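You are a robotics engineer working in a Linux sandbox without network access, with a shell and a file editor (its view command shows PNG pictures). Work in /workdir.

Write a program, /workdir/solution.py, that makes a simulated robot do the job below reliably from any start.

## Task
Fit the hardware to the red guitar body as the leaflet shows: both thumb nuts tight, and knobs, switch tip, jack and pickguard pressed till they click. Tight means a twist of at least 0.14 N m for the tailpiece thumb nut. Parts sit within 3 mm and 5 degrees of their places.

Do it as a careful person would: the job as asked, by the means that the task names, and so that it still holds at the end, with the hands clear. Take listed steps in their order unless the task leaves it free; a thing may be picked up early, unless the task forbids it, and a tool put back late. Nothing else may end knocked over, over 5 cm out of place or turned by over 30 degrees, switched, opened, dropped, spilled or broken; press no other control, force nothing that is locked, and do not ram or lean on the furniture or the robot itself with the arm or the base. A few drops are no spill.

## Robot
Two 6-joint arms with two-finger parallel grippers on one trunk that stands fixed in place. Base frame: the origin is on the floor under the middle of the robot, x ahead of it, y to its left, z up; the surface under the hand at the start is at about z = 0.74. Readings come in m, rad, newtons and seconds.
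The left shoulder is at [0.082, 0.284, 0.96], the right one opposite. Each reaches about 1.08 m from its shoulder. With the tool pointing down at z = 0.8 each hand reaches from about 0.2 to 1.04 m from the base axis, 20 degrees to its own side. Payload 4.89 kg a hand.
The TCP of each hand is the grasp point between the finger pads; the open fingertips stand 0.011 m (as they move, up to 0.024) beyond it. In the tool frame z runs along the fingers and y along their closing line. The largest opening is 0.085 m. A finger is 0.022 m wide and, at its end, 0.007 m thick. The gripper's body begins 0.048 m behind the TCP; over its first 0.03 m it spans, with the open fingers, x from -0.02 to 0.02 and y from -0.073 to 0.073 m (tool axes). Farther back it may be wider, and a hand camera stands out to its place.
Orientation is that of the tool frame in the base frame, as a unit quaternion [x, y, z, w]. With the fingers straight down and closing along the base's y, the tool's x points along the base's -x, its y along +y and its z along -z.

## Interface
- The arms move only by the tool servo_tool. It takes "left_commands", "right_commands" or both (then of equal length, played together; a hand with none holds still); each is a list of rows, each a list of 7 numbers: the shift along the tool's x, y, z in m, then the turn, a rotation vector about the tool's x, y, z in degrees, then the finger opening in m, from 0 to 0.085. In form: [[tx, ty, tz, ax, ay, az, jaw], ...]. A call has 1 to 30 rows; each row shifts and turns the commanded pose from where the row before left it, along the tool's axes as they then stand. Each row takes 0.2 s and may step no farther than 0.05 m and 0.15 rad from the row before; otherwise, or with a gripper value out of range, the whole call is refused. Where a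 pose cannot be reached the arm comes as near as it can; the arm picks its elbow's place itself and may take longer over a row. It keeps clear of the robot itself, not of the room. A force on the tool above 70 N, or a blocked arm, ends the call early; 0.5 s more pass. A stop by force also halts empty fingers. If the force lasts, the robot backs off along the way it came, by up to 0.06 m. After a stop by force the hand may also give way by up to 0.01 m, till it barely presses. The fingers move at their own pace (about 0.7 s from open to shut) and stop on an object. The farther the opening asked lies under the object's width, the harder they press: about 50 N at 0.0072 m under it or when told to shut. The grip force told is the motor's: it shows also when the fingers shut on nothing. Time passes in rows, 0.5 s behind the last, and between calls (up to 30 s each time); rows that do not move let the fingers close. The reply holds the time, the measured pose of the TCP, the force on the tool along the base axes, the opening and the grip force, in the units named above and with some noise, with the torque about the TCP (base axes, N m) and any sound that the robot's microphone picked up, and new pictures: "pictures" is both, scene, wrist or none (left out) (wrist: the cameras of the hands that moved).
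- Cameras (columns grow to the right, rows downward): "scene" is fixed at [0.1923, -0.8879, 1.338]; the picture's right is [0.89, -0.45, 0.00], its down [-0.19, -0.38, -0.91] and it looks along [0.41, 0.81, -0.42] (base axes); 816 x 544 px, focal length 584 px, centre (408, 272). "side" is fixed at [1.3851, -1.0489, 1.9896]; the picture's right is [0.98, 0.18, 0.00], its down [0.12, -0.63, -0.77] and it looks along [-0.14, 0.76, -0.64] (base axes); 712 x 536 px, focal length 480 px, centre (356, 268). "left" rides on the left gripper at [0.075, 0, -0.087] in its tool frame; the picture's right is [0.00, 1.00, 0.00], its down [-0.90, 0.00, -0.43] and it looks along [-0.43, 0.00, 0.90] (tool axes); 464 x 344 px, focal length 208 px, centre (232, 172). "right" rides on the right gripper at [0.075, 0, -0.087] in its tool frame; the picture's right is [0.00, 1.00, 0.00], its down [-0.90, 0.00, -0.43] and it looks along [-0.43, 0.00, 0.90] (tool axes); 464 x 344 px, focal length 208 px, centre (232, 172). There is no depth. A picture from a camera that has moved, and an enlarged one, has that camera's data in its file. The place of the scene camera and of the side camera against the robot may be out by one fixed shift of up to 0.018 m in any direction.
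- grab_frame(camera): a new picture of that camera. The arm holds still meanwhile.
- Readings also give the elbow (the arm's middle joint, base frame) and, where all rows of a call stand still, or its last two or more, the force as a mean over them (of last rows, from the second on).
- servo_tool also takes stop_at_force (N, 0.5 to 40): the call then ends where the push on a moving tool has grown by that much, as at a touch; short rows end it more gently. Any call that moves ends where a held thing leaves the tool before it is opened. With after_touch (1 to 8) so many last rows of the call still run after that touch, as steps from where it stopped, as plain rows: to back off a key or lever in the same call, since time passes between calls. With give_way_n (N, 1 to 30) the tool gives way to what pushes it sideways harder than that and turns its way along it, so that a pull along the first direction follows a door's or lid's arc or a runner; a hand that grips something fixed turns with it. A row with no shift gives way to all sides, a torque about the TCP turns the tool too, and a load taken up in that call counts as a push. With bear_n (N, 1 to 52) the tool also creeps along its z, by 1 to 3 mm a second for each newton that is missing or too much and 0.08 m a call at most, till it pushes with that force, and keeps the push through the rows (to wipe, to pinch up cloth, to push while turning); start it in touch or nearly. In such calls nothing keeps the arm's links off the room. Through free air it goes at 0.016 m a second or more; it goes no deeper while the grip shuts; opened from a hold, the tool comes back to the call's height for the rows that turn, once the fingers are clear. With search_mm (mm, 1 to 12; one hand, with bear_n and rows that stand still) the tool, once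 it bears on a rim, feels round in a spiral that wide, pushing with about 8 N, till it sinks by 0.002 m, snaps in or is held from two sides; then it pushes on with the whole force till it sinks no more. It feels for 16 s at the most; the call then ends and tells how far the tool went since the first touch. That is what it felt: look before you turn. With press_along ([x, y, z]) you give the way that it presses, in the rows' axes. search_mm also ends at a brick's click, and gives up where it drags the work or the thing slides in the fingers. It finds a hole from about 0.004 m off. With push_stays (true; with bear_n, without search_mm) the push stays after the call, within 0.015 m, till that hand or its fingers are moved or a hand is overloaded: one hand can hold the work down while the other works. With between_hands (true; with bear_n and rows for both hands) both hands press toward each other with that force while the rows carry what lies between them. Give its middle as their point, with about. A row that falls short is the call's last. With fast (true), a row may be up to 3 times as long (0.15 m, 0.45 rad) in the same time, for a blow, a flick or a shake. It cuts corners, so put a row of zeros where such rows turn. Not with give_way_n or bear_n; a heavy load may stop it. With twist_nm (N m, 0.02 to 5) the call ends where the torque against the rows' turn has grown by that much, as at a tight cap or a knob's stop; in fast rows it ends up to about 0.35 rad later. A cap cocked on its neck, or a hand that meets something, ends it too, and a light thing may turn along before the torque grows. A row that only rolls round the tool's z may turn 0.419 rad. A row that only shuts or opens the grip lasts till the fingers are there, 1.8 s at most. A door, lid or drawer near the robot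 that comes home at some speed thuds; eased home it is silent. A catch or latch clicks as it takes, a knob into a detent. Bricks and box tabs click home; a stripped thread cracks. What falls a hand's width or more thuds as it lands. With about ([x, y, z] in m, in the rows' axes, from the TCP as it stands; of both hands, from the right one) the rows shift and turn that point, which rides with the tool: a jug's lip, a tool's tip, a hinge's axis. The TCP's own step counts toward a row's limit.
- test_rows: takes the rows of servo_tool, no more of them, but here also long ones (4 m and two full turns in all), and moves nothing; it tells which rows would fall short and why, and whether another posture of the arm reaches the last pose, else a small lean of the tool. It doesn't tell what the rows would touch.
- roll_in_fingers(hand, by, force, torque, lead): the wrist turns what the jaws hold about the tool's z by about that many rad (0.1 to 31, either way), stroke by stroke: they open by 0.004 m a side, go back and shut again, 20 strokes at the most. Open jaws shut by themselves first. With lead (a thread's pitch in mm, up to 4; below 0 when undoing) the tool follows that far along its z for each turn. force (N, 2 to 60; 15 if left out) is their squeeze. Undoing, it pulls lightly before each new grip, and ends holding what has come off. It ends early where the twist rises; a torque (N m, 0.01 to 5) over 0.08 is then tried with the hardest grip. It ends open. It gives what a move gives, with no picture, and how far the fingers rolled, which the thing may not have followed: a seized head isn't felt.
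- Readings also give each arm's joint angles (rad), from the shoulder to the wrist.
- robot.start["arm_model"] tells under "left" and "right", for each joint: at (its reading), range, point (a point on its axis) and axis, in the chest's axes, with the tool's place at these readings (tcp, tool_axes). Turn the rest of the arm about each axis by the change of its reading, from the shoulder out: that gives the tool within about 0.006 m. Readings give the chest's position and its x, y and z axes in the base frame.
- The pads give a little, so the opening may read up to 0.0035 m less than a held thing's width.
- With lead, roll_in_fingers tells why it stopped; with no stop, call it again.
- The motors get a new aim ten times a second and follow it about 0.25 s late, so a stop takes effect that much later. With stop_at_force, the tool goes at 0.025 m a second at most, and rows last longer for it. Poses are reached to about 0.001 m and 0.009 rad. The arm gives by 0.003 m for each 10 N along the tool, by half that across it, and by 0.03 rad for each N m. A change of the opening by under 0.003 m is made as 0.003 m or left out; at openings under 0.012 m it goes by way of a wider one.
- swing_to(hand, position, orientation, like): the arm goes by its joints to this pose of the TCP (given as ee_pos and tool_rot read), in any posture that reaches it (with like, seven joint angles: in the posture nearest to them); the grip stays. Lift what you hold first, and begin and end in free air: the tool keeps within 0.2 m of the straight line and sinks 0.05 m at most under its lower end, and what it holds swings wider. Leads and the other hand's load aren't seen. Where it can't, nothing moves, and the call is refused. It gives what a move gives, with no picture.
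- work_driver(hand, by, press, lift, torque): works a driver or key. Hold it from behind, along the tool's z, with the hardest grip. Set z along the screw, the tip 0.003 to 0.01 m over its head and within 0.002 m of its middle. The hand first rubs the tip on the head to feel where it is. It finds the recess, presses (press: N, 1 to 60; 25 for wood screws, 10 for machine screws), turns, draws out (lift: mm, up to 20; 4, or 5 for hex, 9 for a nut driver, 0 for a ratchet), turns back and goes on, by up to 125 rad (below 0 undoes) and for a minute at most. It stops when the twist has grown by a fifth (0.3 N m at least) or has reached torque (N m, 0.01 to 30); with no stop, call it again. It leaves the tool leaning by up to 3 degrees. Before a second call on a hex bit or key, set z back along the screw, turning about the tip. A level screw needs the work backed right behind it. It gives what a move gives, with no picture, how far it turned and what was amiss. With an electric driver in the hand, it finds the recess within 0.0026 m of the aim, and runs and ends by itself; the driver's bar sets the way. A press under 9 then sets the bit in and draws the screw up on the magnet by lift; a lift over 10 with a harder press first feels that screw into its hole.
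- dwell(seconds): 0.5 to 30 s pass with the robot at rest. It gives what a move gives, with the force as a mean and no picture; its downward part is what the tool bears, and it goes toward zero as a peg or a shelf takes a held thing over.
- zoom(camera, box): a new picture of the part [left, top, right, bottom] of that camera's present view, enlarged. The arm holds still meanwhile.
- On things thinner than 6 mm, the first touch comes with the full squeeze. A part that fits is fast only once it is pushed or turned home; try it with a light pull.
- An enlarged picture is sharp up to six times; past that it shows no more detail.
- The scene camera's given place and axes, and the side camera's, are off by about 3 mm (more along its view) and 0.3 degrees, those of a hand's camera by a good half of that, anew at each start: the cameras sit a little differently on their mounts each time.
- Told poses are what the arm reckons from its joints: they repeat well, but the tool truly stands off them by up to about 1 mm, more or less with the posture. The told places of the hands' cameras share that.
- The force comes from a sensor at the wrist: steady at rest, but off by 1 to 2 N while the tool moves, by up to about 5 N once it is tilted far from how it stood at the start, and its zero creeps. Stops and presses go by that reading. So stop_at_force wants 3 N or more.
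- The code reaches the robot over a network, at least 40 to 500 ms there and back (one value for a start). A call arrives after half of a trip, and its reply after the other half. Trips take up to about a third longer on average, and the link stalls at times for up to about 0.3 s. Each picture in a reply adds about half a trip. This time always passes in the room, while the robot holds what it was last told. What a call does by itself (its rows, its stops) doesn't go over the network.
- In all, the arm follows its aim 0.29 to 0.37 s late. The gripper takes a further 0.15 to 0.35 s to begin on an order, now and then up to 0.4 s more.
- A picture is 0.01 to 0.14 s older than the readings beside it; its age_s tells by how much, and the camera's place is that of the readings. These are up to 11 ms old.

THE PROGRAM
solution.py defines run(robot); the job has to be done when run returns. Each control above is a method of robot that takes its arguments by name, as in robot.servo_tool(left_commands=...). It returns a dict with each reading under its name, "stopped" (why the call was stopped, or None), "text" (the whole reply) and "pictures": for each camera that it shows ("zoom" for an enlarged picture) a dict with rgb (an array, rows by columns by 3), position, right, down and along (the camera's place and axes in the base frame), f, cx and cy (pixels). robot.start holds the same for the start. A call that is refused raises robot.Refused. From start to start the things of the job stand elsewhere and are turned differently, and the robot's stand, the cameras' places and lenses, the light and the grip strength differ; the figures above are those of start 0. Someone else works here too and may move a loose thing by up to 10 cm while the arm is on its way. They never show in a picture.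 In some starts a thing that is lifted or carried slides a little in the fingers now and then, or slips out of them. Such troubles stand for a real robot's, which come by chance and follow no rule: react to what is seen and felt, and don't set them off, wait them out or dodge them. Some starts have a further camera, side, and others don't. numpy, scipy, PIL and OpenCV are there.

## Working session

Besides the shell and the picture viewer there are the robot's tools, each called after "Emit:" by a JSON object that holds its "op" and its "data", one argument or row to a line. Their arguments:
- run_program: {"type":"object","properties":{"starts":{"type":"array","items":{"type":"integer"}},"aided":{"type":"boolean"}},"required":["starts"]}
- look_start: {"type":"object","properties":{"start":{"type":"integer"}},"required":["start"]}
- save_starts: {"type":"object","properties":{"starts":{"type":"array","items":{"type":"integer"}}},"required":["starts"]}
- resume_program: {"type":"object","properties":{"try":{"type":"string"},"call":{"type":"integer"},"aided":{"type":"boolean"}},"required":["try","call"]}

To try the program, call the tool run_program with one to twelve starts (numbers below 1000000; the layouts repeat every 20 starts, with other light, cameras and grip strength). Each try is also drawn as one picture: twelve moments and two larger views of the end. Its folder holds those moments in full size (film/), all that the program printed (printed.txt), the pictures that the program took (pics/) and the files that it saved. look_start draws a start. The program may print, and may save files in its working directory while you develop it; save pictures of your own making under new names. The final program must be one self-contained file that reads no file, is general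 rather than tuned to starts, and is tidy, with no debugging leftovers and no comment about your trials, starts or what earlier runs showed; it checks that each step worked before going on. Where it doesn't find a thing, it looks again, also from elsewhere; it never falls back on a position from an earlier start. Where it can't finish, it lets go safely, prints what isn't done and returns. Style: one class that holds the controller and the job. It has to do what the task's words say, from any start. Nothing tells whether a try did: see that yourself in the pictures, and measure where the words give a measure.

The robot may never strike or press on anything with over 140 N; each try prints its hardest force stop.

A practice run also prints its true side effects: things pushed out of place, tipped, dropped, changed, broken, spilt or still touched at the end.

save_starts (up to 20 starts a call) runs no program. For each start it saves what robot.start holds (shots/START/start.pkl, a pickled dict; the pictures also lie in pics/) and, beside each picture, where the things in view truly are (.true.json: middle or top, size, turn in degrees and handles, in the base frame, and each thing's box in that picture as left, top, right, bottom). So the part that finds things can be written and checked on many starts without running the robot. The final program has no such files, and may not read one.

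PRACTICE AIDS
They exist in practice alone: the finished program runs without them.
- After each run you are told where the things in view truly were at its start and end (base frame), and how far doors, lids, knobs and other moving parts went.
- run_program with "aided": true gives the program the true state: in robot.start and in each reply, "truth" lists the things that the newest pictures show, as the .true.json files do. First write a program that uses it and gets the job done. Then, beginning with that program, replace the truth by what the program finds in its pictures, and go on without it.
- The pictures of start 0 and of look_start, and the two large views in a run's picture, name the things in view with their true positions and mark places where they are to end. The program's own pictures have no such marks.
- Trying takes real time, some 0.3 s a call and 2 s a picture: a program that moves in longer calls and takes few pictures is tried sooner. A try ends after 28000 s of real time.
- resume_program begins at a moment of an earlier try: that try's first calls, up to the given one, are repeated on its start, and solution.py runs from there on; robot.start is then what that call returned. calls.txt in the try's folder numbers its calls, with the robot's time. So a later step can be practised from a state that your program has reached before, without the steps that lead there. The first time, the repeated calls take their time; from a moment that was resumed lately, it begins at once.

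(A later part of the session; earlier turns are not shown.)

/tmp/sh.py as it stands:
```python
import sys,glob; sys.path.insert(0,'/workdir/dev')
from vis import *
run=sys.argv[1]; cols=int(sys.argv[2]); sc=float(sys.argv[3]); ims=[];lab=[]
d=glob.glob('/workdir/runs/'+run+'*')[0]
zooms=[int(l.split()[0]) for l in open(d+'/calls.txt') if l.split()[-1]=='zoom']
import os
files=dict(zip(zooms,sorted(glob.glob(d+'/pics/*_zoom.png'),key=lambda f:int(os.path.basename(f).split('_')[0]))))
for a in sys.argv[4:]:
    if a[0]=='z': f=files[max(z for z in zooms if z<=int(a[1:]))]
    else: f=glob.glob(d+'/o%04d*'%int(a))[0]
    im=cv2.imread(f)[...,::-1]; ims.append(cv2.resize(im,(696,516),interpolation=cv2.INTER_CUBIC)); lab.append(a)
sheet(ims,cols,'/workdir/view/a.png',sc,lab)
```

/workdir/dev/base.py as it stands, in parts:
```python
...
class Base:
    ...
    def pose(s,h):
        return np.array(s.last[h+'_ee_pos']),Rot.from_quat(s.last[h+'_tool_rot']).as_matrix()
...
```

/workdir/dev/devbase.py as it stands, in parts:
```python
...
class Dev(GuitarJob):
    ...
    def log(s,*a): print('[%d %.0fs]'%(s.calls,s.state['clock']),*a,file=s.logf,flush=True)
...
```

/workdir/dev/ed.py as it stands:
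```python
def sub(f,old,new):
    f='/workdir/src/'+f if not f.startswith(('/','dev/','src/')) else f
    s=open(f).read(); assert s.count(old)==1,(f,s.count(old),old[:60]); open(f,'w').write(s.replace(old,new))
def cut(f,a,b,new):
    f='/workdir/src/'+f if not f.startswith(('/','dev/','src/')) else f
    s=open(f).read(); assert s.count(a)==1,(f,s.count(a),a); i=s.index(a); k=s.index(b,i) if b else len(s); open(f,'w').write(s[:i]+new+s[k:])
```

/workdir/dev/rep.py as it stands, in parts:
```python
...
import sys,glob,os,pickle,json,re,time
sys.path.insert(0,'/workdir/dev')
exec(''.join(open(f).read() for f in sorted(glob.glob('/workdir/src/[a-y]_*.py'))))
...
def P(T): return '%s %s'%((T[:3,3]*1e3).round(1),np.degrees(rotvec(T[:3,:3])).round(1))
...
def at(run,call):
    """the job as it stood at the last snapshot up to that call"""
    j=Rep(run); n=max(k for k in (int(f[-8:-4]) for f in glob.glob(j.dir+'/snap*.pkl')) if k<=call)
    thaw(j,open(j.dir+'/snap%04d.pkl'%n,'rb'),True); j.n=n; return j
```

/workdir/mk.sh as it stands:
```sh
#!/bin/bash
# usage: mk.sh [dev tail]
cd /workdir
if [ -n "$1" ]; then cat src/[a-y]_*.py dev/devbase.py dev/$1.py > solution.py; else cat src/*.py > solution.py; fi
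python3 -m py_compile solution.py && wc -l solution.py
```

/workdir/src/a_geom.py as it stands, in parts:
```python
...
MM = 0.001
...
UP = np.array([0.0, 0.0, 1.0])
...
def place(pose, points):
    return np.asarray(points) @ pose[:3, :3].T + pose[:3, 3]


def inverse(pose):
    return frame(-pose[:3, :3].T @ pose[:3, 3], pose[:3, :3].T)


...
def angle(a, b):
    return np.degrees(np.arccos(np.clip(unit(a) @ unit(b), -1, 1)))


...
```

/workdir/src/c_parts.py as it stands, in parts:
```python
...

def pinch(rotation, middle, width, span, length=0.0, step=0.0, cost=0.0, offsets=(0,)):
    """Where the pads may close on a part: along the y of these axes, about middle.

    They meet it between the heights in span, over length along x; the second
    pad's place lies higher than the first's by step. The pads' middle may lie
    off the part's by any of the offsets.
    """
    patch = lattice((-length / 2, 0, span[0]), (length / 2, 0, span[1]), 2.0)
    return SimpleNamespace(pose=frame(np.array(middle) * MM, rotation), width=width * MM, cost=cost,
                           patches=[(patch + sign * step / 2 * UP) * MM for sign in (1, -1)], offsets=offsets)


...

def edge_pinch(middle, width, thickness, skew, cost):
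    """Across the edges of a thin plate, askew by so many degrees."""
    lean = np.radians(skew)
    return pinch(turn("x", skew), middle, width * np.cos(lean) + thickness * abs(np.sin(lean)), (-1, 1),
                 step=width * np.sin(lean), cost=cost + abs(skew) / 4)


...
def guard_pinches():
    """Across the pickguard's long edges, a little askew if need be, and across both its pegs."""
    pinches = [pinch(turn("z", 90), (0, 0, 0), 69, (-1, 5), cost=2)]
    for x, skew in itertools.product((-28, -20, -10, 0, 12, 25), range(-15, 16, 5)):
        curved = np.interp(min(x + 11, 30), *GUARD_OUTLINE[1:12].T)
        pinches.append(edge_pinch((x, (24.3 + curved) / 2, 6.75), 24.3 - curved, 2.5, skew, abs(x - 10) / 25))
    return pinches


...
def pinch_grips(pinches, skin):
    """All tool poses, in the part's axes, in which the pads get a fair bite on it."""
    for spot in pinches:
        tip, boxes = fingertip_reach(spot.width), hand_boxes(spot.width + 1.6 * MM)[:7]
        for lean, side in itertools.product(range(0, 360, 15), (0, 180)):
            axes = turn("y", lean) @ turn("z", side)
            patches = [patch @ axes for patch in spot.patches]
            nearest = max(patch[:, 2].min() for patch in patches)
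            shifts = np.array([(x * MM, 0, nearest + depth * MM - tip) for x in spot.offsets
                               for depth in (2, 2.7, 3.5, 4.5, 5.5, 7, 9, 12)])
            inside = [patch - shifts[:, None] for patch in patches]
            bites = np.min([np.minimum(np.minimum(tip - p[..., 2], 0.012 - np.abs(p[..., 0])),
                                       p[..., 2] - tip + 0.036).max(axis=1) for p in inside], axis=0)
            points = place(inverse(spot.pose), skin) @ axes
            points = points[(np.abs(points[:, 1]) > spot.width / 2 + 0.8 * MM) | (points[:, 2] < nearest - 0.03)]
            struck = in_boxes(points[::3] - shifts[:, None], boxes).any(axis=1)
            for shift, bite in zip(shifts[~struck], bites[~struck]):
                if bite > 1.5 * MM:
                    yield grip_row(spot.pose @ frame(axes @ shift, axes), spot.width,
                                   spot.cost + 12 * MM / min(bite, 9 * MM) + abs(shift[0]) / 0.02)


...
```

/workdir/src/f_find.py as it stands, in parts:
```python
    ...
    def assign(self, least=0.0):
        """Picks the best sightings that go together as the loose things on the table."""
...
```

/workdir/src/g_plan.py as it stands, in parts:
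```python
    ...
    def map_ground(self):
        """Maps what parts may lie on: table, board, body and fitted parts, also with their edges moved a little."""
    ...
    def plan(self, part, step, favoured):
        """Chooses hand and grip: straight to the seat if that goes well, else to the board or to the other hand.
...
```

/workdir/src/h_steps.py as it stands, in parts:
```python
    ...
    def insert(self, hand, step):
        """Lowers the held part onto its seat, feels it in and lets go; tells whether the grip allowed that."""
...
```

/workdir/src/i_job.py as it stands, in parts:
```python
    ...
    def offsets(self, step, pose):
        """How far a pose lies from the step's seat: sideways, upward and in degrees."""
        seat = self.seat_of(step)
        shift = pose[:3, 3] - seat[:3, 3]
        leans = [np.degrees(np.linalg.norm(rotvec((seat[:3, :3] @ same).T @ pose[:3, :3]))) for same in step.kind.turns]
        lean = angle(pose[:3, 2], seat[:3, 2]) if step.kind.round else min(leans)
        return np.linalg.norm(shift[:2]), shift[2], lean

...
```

```bash
cd /workdir && python3 /tmp/sh.py 035_start408 3 0.75 56 86 110 58 88 112
```

```text
(no output)
```

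View /workdir/view/a.png

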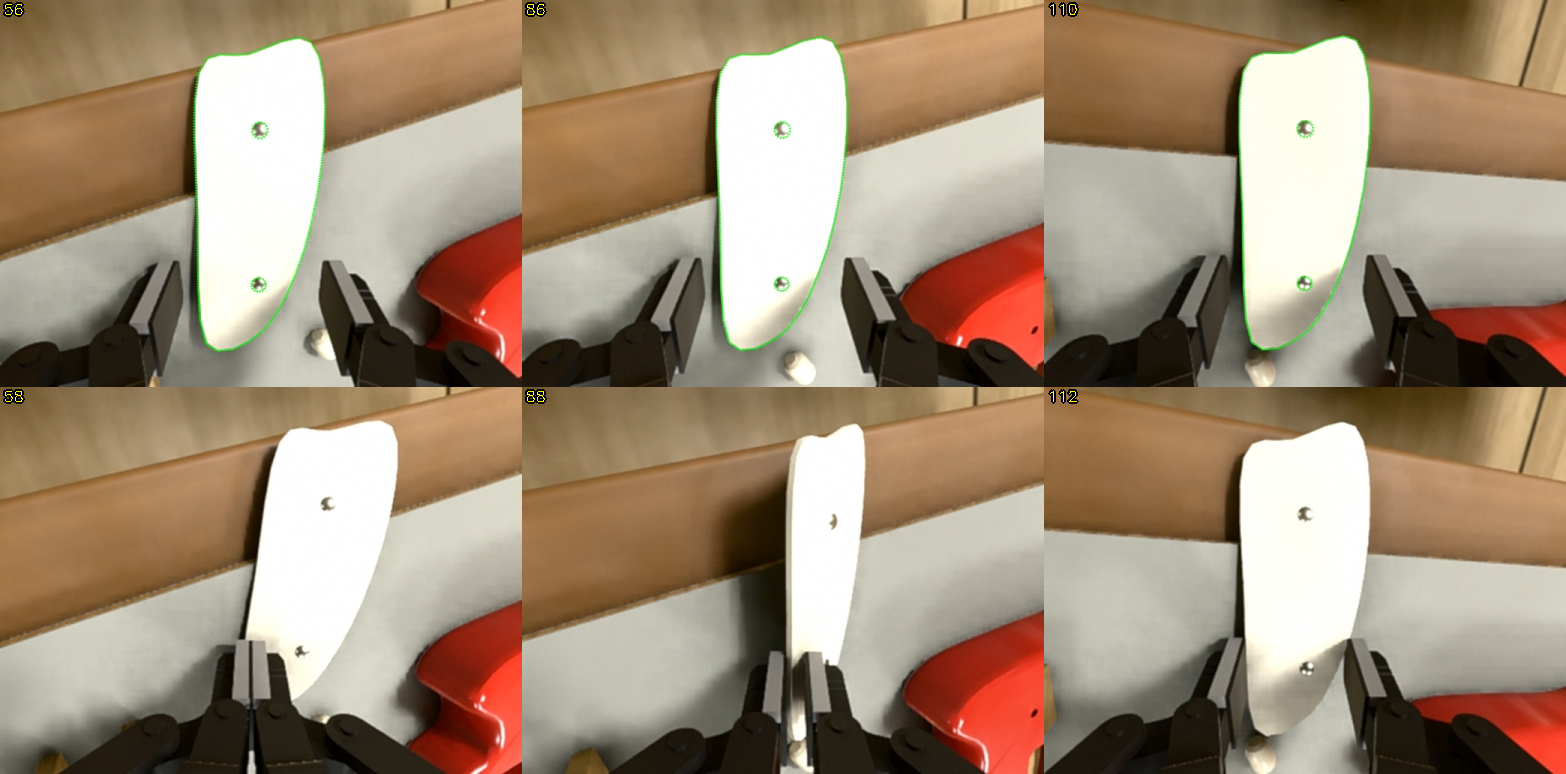

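```bash
cd /workdir && cat > dev/t_gplan.py <<'EOF'
import sys; sys.path.insert(0,'/workdir/dev')
from rep import *
def show(tag,j,part):
    step=j.steps[12]; j.tried_grips.clear(); j.detours=0
    p=j.plan(part,step,'right')
    if p is None: print(tag,'NONE'); return
    T=part.pose@p.approach; g=part.kind.grips; k=np.flatnonzero((g.pose==p.grip).all(axis=(1,2)))[0]
    print(tag,'tilt %.0f'%angle(part.pose[:3,2],UP),p.aim,p.hand,'cost %.1f (grip %.1f) lean %.0f grip lean %.0f width %.1f'%(p.cost,g.cost[k],angle(T[:3,2],-UP),angle(p.grip[:3,2],-UP),p.width*1e3),P(p.grip),flush=True)
for run in sys.argv[1:]:
    if run.startswith('034'):
        j=at(run,67); 
        for s in j.steps[:12]: s.fitted=s.seat
        j.sightings=[s for s in j.loose if s.kind.name in('pickguard','patch plug')]; j.assign(); j.map_ground()
    else:
        n=[int(l[1:].split()[0]) for l in open(glob.glob('/workdir/runs/'+run+'/log.txt')[0]) if 'inspect pickguard' in l][0]
        j=at(run,n)
    part=[p for p in j.loose if p.kind.name=='pickguard'][0]; show(run,j,part)
EOF
export OMP_NUM_THREADS=1
A="034_start400 034_start408 034_start419 034_start403 028_start221 028_start224 028_start229"; B="028_start231 023_start202 023_start205 018_start177 018_start167 014_start153"
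python3 dev/t_gplan.py $A > /tmp/a0.txt 2>&1 & python3 dev/t_gplan.py $B > /tmp/b0.txt 2>&1; wait
python3 - <<'EOF'
import sys; sys.path.insert(0,'/workdir/dev')
from ed import *
sub('c_parts.py','''def pinch(rotation, middle, width, span, length=0.0, step=0.0, cost=0.0, offsets=(0,)):''','''def pinch(rotation, middle, width, span, length=0.0, step=0.0, cost=0.0, offsets=(0,), tapers=False):''')
sub('c_parts.py','''    off the part's by any of the offsets.
''','''    off the part's by any of the offsets. A part that tapers meets a pad's corner.
''')
sub('c_parts.py','''width=width * MM, cost=cost,
''','''width=width * MM, cost=cost, tapers=tapers,
''')
sub('c_parts.py','''def edge_pinch(middle, width, thickness, skew, cost):''','''def edge_pinch(middle, width, thickness, skew, cost, tapers=False):''')
sub('c_parts.py','''cost=cost + abs(skew) / 4)''','''cost=cost + abs(skew) / 4, tapers=tapers)''')
sub('c_parts.py','''2.5, skew, abs(x - 10) / 25))''','''2.5, skew, abs(x - 10) / 25, True))''')
sub('c_parts.py','''            points = place(inverse(spot.pose), skin) @ axes
''','''            bites -= spot.tapers * 11 * MM * abs(axes[0, 2])
            points = place(inverse(spot.pose), skin) @ axes
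''')
EOF
python3 dev/t_gplan.py $A > /tmp/a1.txt 2>&1 & python3 dev/t_gplan.py $B > /tmp/b1.txt 2>&1; wait
cat /tmp/a0.txt /tmp/b0.txt; echo; cat /tmp/a1.txt /tmp/b1.txt
```

```text
034_start400 tilt 21 seat right cost 6.5 (grip 4.9) lean 21 grip lean 0 width 41.8 [-28.    3.4  26.2] [  0. 180.   0.]
034_start408 tilt 21 seat right cost 5.8 (grip 4.9) lean 21 grip lean 0 width 41.8 [-28.    3.4  26.2] [180.   0.   0.]
034_start419 tilt 19 seat right cost 5.2 (grip 4.2) lean 19 grip lean 0 width 41.8 [-28.    3.4  25.2] [180.   0.   0.]
034_start403 tilt 34 seat right cost 10.0 (grip 6.6) lean 34 grip lean 0 width 48.2 [25.   0.2 26.7] [180.   0.   0.]
028_start221 tilt 20 seat right cost 7.6 (grip 5.0) lean 20 grip lean 0 width 48.2 [25.   0.2 26. ] [  0. 180.   0.]
028_start224 tilt 11 seat right cost 11.0 (grip 8.9) lean 1 grip lean 10 width 46.8 [-0.  -2.  22.6] [  0.  179.3  15.7]
028_start229 tilt 9 seat right cost 3.7 (grip 2.9) lean 9 grip lean 0 width 41.8 [-28.    3.4  20.7] [180.   0.   0.]
028_start231 tilt 10 seat right cost 5.6 (grip 4.9) lean 10 grip lean 0 width 41.8 [-28.    3.4  26.2] [180.   0.   0.]
023_start202 tilt 12 seat right cost 3.7 (grip 2.9) lean 12 grip lean 0 width 41.8 [-28.    3.4  20.7] [  0. 180.   0.]
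023_start205 tilt 3 seat right cost 7.9 (grip 6.4) lean 3 grip lean 0 width 47.1 [-0.   0.8 26.9] [180.   0.   0.]
018_start177 tilt 6 seat right cost 4.3 (grip 3.7) lean 6 grip lean 0 width 41.8 [-28.    3.4  24.2] [180.   0.   0.]
018_start167 tilt 0 seat right cost 3.2 (grip 2.9) lean 0 grip lean 0 width 41.8 [-28.    3.4  20.7] [180.   0.   0.]
014_start153 tilt 3 seat right cost 3.3 (grip 2.9) lean 3 grip lean 0 width 41.8 [-28.    3.4  20.7] [180.   0.   0.]

034_start400 tilt 21 seat right cost 6.5 (grip 4.9) lean 21 grip lean 0 width 41.8 [-28.    3.4  26.2] [  0. 180.   0.]
034_start408 tilt 21 seat right cost 5.8 (grip 4.9) lean 21 grip lean 0 width 41.8 [-28.    3.4  26.2] [180.   0.   0.]
034_start419 tilt 19 seat right cost 5.2 (grip 4.2) lean 19 grip lean 0 width 41.8 [-28.    3.4  25.2] [180.   0.   0.]
034_start403 tilt 34 seat right cost 10.0 (grip 6.6) lean 34 grip lean 0 width 48.2 [25.   0.2 26.7] [180.   0.   0.]
028_start221 tilt 20 seat right cost 7.6 (grip 5.0) lean 20 grip lean 0 width 48.2 [25.   0.2 26. ] [  0. 180.   0.]
028_start224 tilt 11 seat right cost 11.0 (grip 8.9) lean 1 grip lean 10 width 46.8 [-0.  -2.  22.6] [  0.  179.3  15.7]
028_start229 tilt 9 seat right cost 3.7 (grip 2.9) lean 9 grip lean 0 width 41.8 [-28.    3.4  20.7] [180.   0.   0.]
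028_start231 tilt 10 seat right cost 5.6 (grip 4.9) lean 10 grip lean 0 width 41.8 [-28.    3.4  26.2] [180.   0.   0.]
023_start202 tilt 12 seat right cost 3.7 (grip 2.9) lean 12 grip lean 0 width 41.8 [-28.    3.4  20.7] [  0. 180.   0.]
023_start205 tilt 3 seat right cost 7.9 (grip 7.5) lean 3 grip lean 0 width 41.8 [-28.    3.4  27.7] [180.   0.   0.]
018_start177 tilt 6 seat right cost 4.3 (grip 3.7) lean 6 grip lean 0 width 41.8 [-28.    3.4  24.2] [180.   0.   0.]
018_start167 tilt 0 seat right cost 3.2 (grip 2.9) lean 0 grip lean 0 width 41.8 [-28.    3.4  20.7] [180.   0.   0.]
014_start153 tilt 3 seat right cost 3.3 (grip 2.9) lean 3 grip lean 0 width 41.8 [-28.    3.4  20.7] [180.   0.   0.]
```

```bash
cd /workdir && ./mk.sh && awk 'length>120' solution.py; cp solution.py dev/final_v2.py; python3 -m pyflakes solution.py 2>/dev/null | head; tail -5 solution.py
```

```text
2410 solution.py
        print(f"Not fitted: {undone}." if undone else "All the hardware is fitted.")


def run(robot):
    GuitarJob(robot).work()
```

Emit:
{"op": "run_program", "data": {
  "starts": [420,428,423,439,422,425]
}}

```text
start 420: the program ran to its end; ended at 1706 s after 846 calls; force stops 0; side effects: none; picture: runs/036_start420/film.png
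truly, at the start (base frame, m): cream bar pickup middle [0.781, 0.289, 0.761], turned 77.0 degrees; black bar pickup middle [0.912, 0.309, 0.757], turned 129.0 degrees; six-saddle bridge middle [0.568, 0.178, 0.755], turned 157.0 degrees; stop tailpiece middle [0.73, 0.373, 0.754], turned -145.0 degrees; control plate middle [0.83, -0.325, 0.764], turned -90.0 degrees; amber control knob middle [0.913, -0.309, 0.748], turned -95.0 degrees; amber control knob middle [0.786, -0.301, 0.757], turned 148.0 degrees; amber control knob middle [0.671, -0.26, 0.757], turned 97.0 degrees; tailpiece thumb nut middle [0.557, 0.262, 0.754], turned -99.0 degrees; tailpiece thumb nut middle [0.567, 0.403, 0.75], turned -175.0 degrees; switch tip middle [0.542, -0.395, 0.746], turned 133.0 degrees; output jack cup middle [0.577, -0.167, 0.762], turned 95.0 degrees; raised pickguard middle [0.659, -0.422, 0.753], turned -55.0 degrees; guitar work board middle [0.715, -0.01, 0.752], turned -90.0 degrees; half-size guitar body middle [0.734, -0.005, 0.779], turned -90.0 degrees; yellow patch plug middle [0.805, -0.452, 0.747], turned -90.0 degrees
truly, at the end (base frame, m): cream bar pickup middle [0.735, -0.085, 0.784], turned 90.0 degrees; black bar pickup middle [0.734, 0.005, 0.784], turned 90.0 degrees; six-saddle bridge middle [0.735, 0.045, 0.798], turned -90.0 degrees; stop tailpiece middle [0.734, 0.089, 0.795], turned -90.0 degrees; control plate middle [0.645, 0.07, 0.788], turned -90.0 degrees; amber control knob middle [0.645, 0.049, 0.799], turned -171.0 degrees; amber control knob middle [0.645, 0.115, 0.799], turned 179.0 degrees; amber control knob middle [0.645, 0.082, 0.799], turned -171.0 degrees; tailpiece thumb nut middle [0.775, 0.089, 0.806], turned -126.0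 degrees; tailpiece thumb nut middle [0.693, 0.089, 0.806], turned -61.0 degrees; switch tip middle [0.645, 0.02, 0.803], turned -86.0 degrees; output jack cup middle [0.714, 0.143, 0.783], turned 135.0 degrees; raised pickguard middle [0.664, -0.074, 0.788], turned -89.0 degrees
All the hardware is fitted.

start 428: the program ran to its end; ended at 1724 s after 810 calls; force stops 0; side effects: none; picture: runs/036_start428/film.png
truly, at the start (base frame, m): cream bar pickup middle [0.783, 0.256, 0.761], turned -153.0 degrees; black bar pickup middle [0.81, 0.335, 0.761], turned -94.0 degrees; six-saddle bridge middle [0.82, 0.406, 0.746], turned -44.0 degrees; stop tailpiece middle [0.668, 0.391, 0.754], turned -8.0 degrees; control plate middle [0.882, -0.309, 0.764], turned -19.0 degrees; amber control knob middle [0.76, -0.265, 0.757], turned -90.0 degrees; amber control knob middle [0.768, -0.303, 0.757], turned -88.0 degrees; amber control knob middle [0.887, -0.401, 0.748], turned 138.0 degrees; tailpiece thumb nut middle [0.547, 0.238, 0.75], turned -44.0 degrees; tailpiece thumb nut middle [0.582, 0.164, 0.754], turned 0.0 degrees; switch tip middle [0.651, -0.225, 0.755], turned 113.0 degrees; output jack cup middle [0.62, -0.419, 0.753], turned 102.0 degrees; raised pickguard middle [0.566, -0.242, 0.753], turned 163.0 degrees; half-size guitar body middle [0.734, -0.005, 0.779], turned -90.0 degrees; guitar work board middle [0.715, -0.01, 0.752], turned -90.0 degrees; blue patch plug middle [0.805, 0.432, 0.747], turned -90.0 degrees
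truly, at the end (base frame, m): cream bar pickup middle [0.735, -0.085, 0.784], turned -90.0 degrees; black bar pickup middle [0.735, 0.006, 0.784], turned -90.0 degrees; six-saddle bridge middle [0.734, 0.046, 0.798], turned -90.0 degrees; stop tailpiece middle [0.734, 0.09, 0.795], turned -90.0 degrees; control plate middle [0.645, 0.07, 0.788], turned -90.0 degrees; amber control knob middle [0.645, 0.082, 0.799], turned -52.0 degrees; amber control knob middle [0.645, 0.115, 0.799], turned -13.0 degrees; amber control knob middle [0.645, 0.049, 0.799], turned -128.0 degrees; tailpiece thumb nut middle [0.693, 0.089, 0.806], turned -64.0 degrees; tailpiece thumb nut middle [0.775, 0.09, 0.806], turned -20.0 degrees; switch tip middle [0.645, 0.02, 0.803], turned 5.0 degrees; output jack cup middle [0.714, 0.143, 0.783], turned 135.0 degrees; raised pickguard middle [0.664, -0.074, 0.788], turned -89.0 degrees
Trying again: the fingers missed the pickguard.
All the hardware is fitted.

start 423: the program ran to its end; ended at 2219 s after 972 calls; force stops 0; side effects: none; picture: runs/036_start423/film.png
truly, at the start (base frame, m): cream bar pickup middle [1.013, 0.284, 0.752], turned -59.0 degrees; black bar pickup middle [0.822, 0.363, 0.761], turned -23.0 degrees; six-saddle bridge middle [0.694, 0.259, 0.755], turned -76.0 degrees; stop tailpiece middle [0.625, 0.16, 0.754], turned 1.0 degrees; control plate middle [0.935, -0.294, 0.763], turned 178.0 degrees; amber control knob middle [0.81, -0.265, 0.757], turned -90.0 degrees; amber control knob middle [0.841, -0.332, 0.757], turned 92.0 degrees; amber control knob middle [0.774, -0.421, 0.752], turned 7.0 degrees; tailpiece thumb nut middle [0.64, 0.343, 0.754], turned -77.0 degrees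; tailpiece thumb nut middle [0.595, 0.388, 0.75], turned 88.0 degrees; switch tip middle [0.951, -0.357, 0.746], turned -90.0 degrees; output jack cup middle [0.613, -0.143, 0.762], turned -90.0 degrees; raised pickguard middle [0.608, -0.357, 0.753], turned -59.0 degrees; guitar work board middle [0.765, -0.01, 0.752], turned -90.0 degrees; half-size guitar body middle [0.784, -0.005, 0.779], turned -90.0 degrees; yellow patch plug middle [0.855, -0.452, 0.747], turned -90.0 degrees
truly, at the end (base frame, m): cream bar pickup middle [0.785, -0.085, 0.784], turned -90.0 degrees; black bar pickup middle [0.784, 0.005, 0.784], turned -90.0 degrees; six-saddle bridge middle [0.785, 0.045, 0.798], turned -90.0 degrees; stop tailpiece middle [0.784, 0.089, 0.795], turned 91.0 degrees; control plate middle [0.695, 0.07, 0.788], turned -90.0 degrees; amber control knob middle [0.694, 0.115, 0.799], turned -66.0 degrees; amber control knob middle [0.695, 0.082, 0.799], turned 129.0 degrees; amber control knob middle [0.695, 0.049, 0.799], turned 136.0 degrees; tailpiece thumb nut middle [0.825, 0.089, 0.806], turned -108.0 degrees; tailpiece thumb nut middle [0.743, 0.089, 0.806], turned 72.0 degrees; switch tip middle [0.695, 0.02, 0.803], turned 138.0 degrees; output jack cup middle [0.764, 0.143, 0.783], turned -45.0 degrees; raised pickguard middle [0.714, -0.074, 0.788], turned -89.0 degrees
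Trying again: the bridge is no longer where it was.
Trying again: the bridge is not where it was expected.
Trying again: the fingers missed the pickguard.
All the hardware is fitted.

start 439: the program ran to its end; ended at 2273 s after 1150 calls; force stops 0; side effects: none; picture: runs/036_start439/film.png
truly, at the start (base frame, m): cream bar pickup middle [1.033, 0.335, 0.752], turned 180.0 degrees; black bar pickup middle [0.817, 0.293, 0.761], turned -64.0 degrees; six-saddle bridge middle [0.607, 0.131, 0.755], turned -132.0 degrees; stop tailpiece middle [0.63, 0.358, 0.754], turned -73.0 degrees; control plate middle [0.88, -0.275, 0.764], turned -90.0 degrees; amber control knob middle [0.993, -0.252, 0.748], turned 89.0 degrees; amber control knob middle [0.817, -0.261, 0.757], turned 141.0 degrees; amber control knob middle [0.778, -0.373, 0.75], turned 12.0 degrees; tailpiece thumb nut middle [0.757, 0.433, 0.754], turned -40.0 degrees; tailpiece thumb nut middle [0.591, 0.262, 0.745], turned -32.0 degrees; switch tip middle [0.591, -0.09, 0.746], turned 108.0 degrees; output jack cup middle [0.775, -0.184, 0.762], turned 59.0 degrees; raised pickguard middle [0.62, -0.201, 0.753], turned 158.0 degrees; blue patch plug middle [0.855, 0.482, 0.747], turned -90.0 degrees; blue patch plug middle [0.855, 0.524, 0.747], turned -90.0 degrees; red patch plug middle [0.855, 0.566, 0.747], turned -90.0 degrees
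truly, at the end (base frame, m): cream bar pickup middle [0.785, -0.036, 0.784], turned -90.0 degrees; black bar pickup middle [0.784, 0.054, 0.784], turned -90.0 degrees; six-saddle bridge middle [0.784, 0.094, 0.798], turned -90.0 degrees; stop tailpiece middle [0.784, 0.138, 0.795], turned -90.0 degrees; control plate middle [0.695, 0.119, 0.788], turned -89.0 degrees; amber control knob middle [0.695, 0.131, 0.799], turned 99.0 degrees; amber control knob middle [0.694, 0.164, 0.799], turned 175.0 degrees; amber control knob middle [0.695, 0.098, 0.799], turned 84.0 degrees; tailpiece thumb nut middle [0.743, 0.138, 0.806], turned -80.0 degrees; tailpiece thumb nut middle [0.825, 0.138, 0.806], turned -57.0 degrees; switch tip middle [0.696, 0.069, 0.803], turned -19.0 degrees; output jack cup middle [0.763, 0.192, 0.783], turned 42.0 degrees; raised pickguard middle [0.714, -0.025, 0.788], turned -89.0 degrees
Trying again: the cream pickup is not to be seen in the other hand.
Trying again: the cream pickup is not to be seen in the other hand.
Trying again: the left hand was stopped: stopped in row 4 (left hand): the held thing left the tool; the commanded pose is now the measured one.
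Trying again: the jack slipped out of the fingers.
Trying again: the right hand was stopped: stopped in row 11 (right hand): the held thing left the tool; the commanded pose is now the measured one.
Trying again: the right hand was stopped: stopped in row 3 (right hand): the held thing left the tool; the commanded pose is now the measured one.
All the hardware is fitted.

start 422: the program ran to its end; ended at 1946 s after 987 calls; force stops 0; side effects: none; picture: runs/036_start422/film.png
truly, at the start (base frame, m): cream bar pickup middle [0.862, 0.246, 0.761], turned 11.0 degrees; black bar pickup middle [0.791, 0.365, 0.761], turned -176.0 degrees; six-saddle bridge middle [0.675, 0.268, 0.755], turned -177.0 degrees; stop tailpiece middle [0.558, 0.295, 0.754], turned 119.0 degrees; control plate middle [0.97, -0.298, 0.755], turned 129.0 degrees; amber control knob middle [0.841, -0.269, 0.757], turned 123.0 degrees; amber control knob middle [0.76, -0.325, 0.757], turned -90.0 degrees; amber control knob middle [0.722, -0.404, 0.757], turned -62.0 degrees; tailpiece thumb nut middle [0.542, 0.162, 0.75], turned 95.0 degrees; tailpiece thumb nut middle [0.643, 0.259, 0.754], turned -84.0 degrees; switch tip middle [0.792, -0.334, 0.755], turned 127.0 degrees; output jack cup middle [0.672, -0.261, 0.762], turned 158.0 degrees; raised pickguard middle [0.573, -0.35, 0.757], turned -45.0 degrees; blue patch plug middle [0.805, 0.432, 0.747], turned -90.0 degrees; guitar work board middle [0.715, -0.01, 0.752], turned -90.0 degrees; blue patch plug middle [0.805, 0.474, 0.747], turned -90.0 degrees
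truly, at the end (base frame, m): cream bar pickup middle [0.735, -0.084, 0.784], turned 90.0 degrees; black bar pickup middle [0.734, 0.005, 0.784], turned -90.0 degrees; six-saddle bridge middle [0.735, 0.045, 0.798], turned -90.0 degrees; stop tailpiece middle [0.734, 0.09, 0.795], turned 91.0 degrees; control plate middle [0.645, 0.07, 0.788], turned -90.0 degrees; amber control knob middle [0.645, 0.082, 0.799], turned 173.0 degrees; amber control knob middle [0.645, 0.049, 0.799], turned -42.0 degrees; amber control knob middle [0.645, 0.115, 0.799], turned -22.0 degrees; tailpiece thumb nut middle [0.693, 0.089, 0.806], turned -122.0 degrees; tailpiece thumb nut middle [0.775, 0.09, 0.806], turned -107.0 degrees; switch tip middle [0.645, 0.02, 0.803], turned 127.0 degrees; output jack cup middle [0.714, 0.143, 0.783], turned -165.0 degrees; raised pickguard middle [0.664, -0.074, 0.788], turned -89.0 degrees
Trying again: the thumb nut is not on its seat.
All the hardware is fitted.

start 425: the program ran to its end; ended at 1653 s after 841 calls; force stops 0; side effects: none; picture: runs/036_start425/film.png
truly, at the start (base frame, m): cream bar pickup middle [0.939, 0.239, 0.761], turned -57.0 degrees; black bar pickup middle [0.936, 0.365, 0.761], turned -176.0 degrees; six-saddle bridge middle [0.659, 0.37, 0.755], turned -60.0 degrees; stop tailpiece middle [0.803, 0.235, 0.754], turned 118.0 degrees; control plate middle [0.955, -0.275, 0.764], turned -135.0 degrees; amber control knob middle [0.86, -0.265, 0.757], turned -90.0 degrees; amber control knob middle [0.86, -0.325, 0.757], turned -90.0 degrees; amber control knob middle [0.788, -0.236, 0.757], turned -167.0 degrees; tailpiece thumb nut middle [0.714, 0.239, 0.754], turned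 81.0 degrees; tailpiece thumb nut middle [0.642, 0.278, 0.75], turned 94.0 degrees; switch tip middle [0.706, -0.238, 0.755], turned 28.0 degrees; output jack cup middle [0.96, -0.369, 0.762], turned 136.0 degrees; raised pickguard middle [0.686, -0.34, 0.759], turned -165.0 degrees; yellow patch plug middle [0.905, -0.452, 0.747], turned -90.0 degrees; yellow patch plug middle [0.905, -0.494, 0.747], turned -90.0 degrees; green patch plug middle [0.905, -0.536, 0.747], turned -90.0 degrees
truly, at the end (base frame, m): cream bar pickup middle [0.835, -0.085, 0.784], turned -90.0 degrees; black bar pickup middle [0.835, 0.005, 0.784], turned -90.0 degrees; six-saddle bridge middle [0.835, 0.045, 0.798], turned -90.0 degrees; stop tailpiece middle [0.835, 0.089, 0.795], turned 90.0 degrees; control plate middle [0.746, 0.071, 0.788], turned -90.0 degrees; amber control knob middle [0.746, 0.083, 0.799], turned -33.0 degrees; amber control knob middle [0.746, 0.116, 0.799], turned -57.0 degrees; amber control knob middle [0.746, 0.05, 0.799], turned -110.0 degrees; tailpiece thumb nut middle [0.876, 0.089, 0.806], turned 79.0 degrees; tailpiece thumb nut middle [0.794, 0.089, 0.806], turned 83.0 degrees; switch tip middle [0.746, 0.021, 0.803], turned -25.0 degrees; output jack cup middle [0.815, 0.143, 0.783], turned 120.0 degrees; raised pickguard middle [0.764, -0.074, 0.788], turned -90.0 degrees
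Trying again: the fingers missed the jack.
All the hardware is fitted.
```

View /workdir/runs/036_start439/film.png

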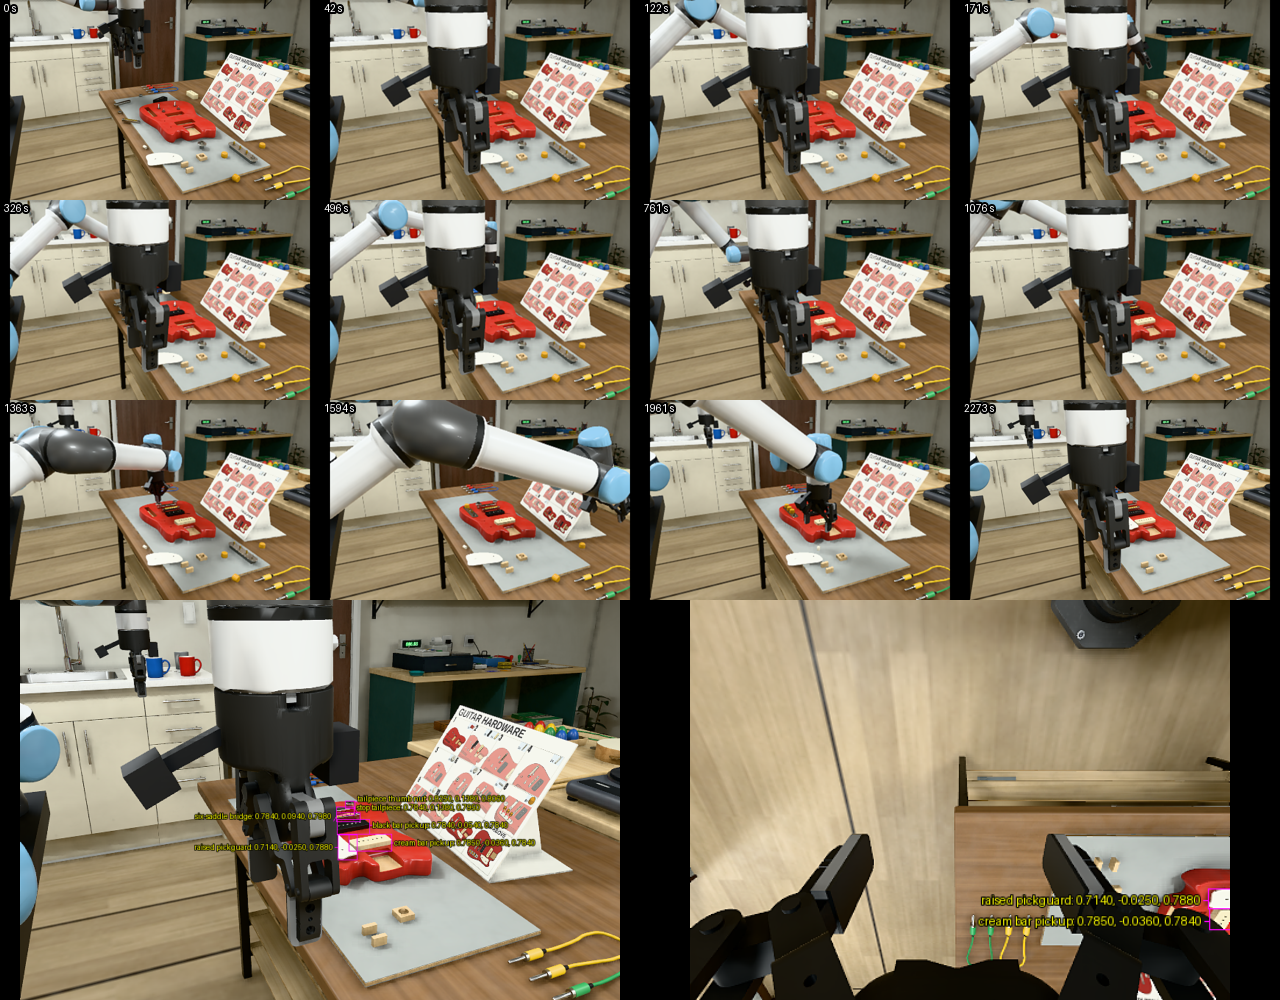

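```bash
cd /workdir; python3 - <<'EOF'
import re
for r in ('422','439'):
    L=[l.split() for l in open('/workdir/runs/036_start%s/calls.txt'%r) if l[0].isdigit()]
    s=''.join({'zoom':'z','servo_tool':'s','roll_in_fingers':'R'}.get(l[-1],'?') for l in L)
    print(r,'rolls',[(L[m.start()][0],L[m.end()-1][0]) for m in re.finditer('R+',s)],'scans',[(L[m.start()][0],L[m.end()-1][0]) for m in re.finditer(r'(s+z{6}){4}',s)])
    if r=='439': print(' '.join('%s'%L[k][0] for k in range(66,260) if s[k]=='z'))
    else: print(' '.join('%s'%L[k][0] for k in range(270,520) if s[k]=='z'))
EOF
```

```text
422 rolls [('296', '299'), ('377', '381'), ('560', '563')] scans [('9', '37'), ('38', '66'), ('393', '420')]
282 288 289 290 303 304 306 307 309 310 312 314 316 319 331 338 344 346 348 351 363 369 370 371 385 386 388 389 391 392 394 395 396 397 398 399 401 402 403 404 405 406 408 409 410 411 412 413 415 416 417 418 419 420 422 424 426 429 441 449 455 457 459 462 474 481 487 489 491 493 495 497 500 512 519
439 rolls [('468', '471'), ('517', '520')] scans [('9', '37'), ('38', '66'), ('230', '259'), ('600', '628'), ('813', '842'), ('1030', '1059')]
69 71 73 76 88 94 95 96 105 106 108 109 111 112 114 116 118 127 129 131 134 146 150 156 161 166 172 178 183 188 198 204 206 208 210 212 214 217 229 233 234 235 236 237 238 240 241 242 243 244 245 247 248 249 250 251 252 254 255 256 257 258 259
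```

```bash
cd /workdir && python3 /tmp/sh.py 036_start422 5 0.45 z312 z314 z316 z319 z331 z338 z344 z346 z348 z351 z363 z371 z386 z389 z392 z424 z441 z457 z474 z481 && cp view/a.png view/b.png && python3 /tmp/sh.py 036_start439 5 0.45 z127 z129 z131 z134 z146 z150 z156 z161 z166 z172 z178 z183 z188 z198 z206
```

```text
(no output)
```

View /workdir/view/b.png

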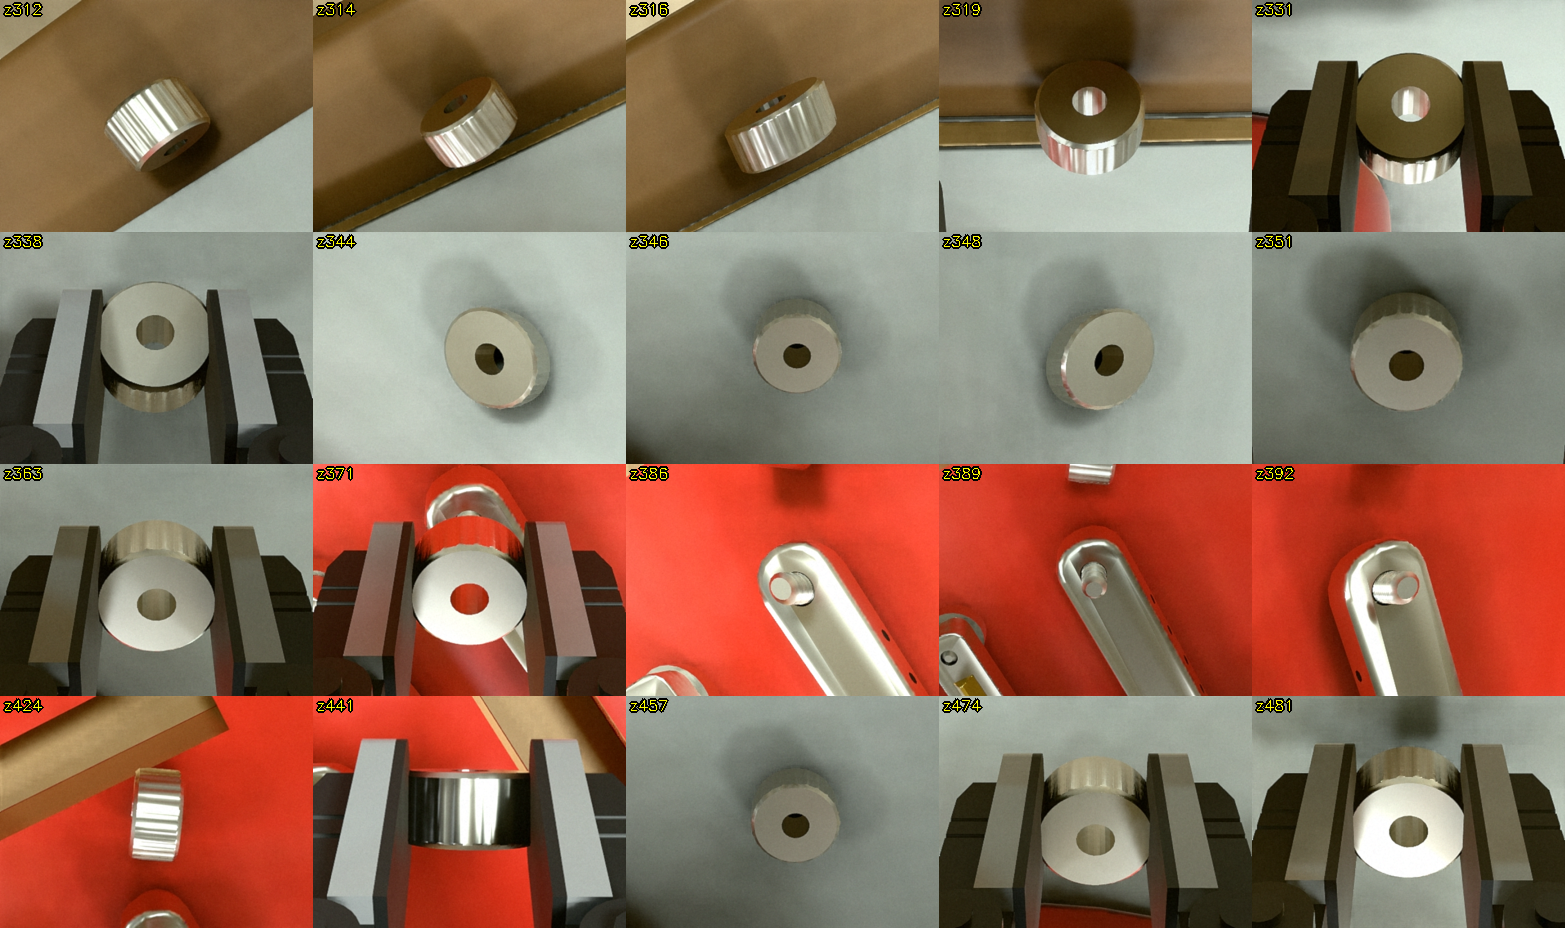

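View /workdir/view/a.png

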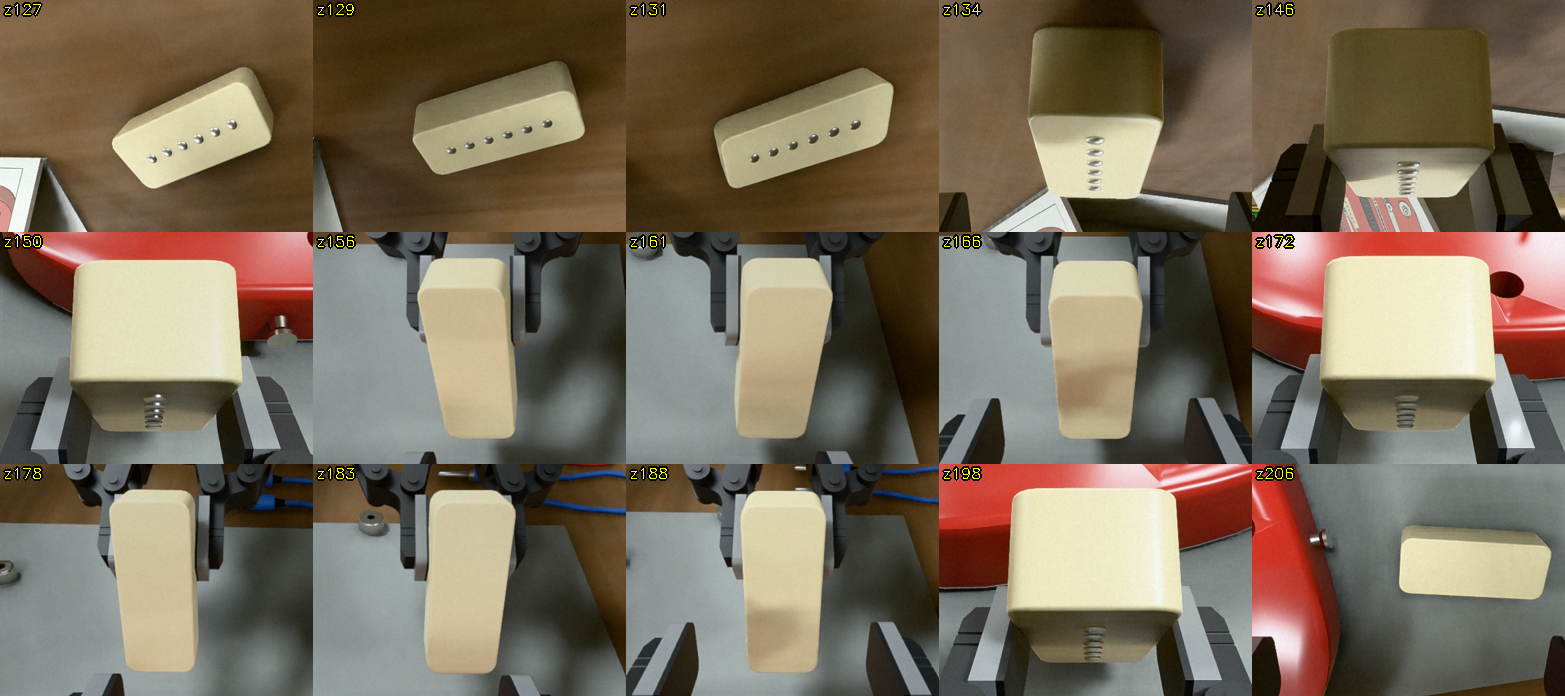

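```bash
cd /workdir && cmp solution.py dev/final_v2.py && echo same && wc -l solution.py && ls && ls -d */ | head -50 && ls tries 2>/dev/null | tail -20
```

```text
same
2410 solution.py
__pycache__
dev
mk.sh
pics
runs
shots
solution.py
src
start0
view
__pycache__/
dev/
pics/
runs/
shots/
src/
start0/
view/
```

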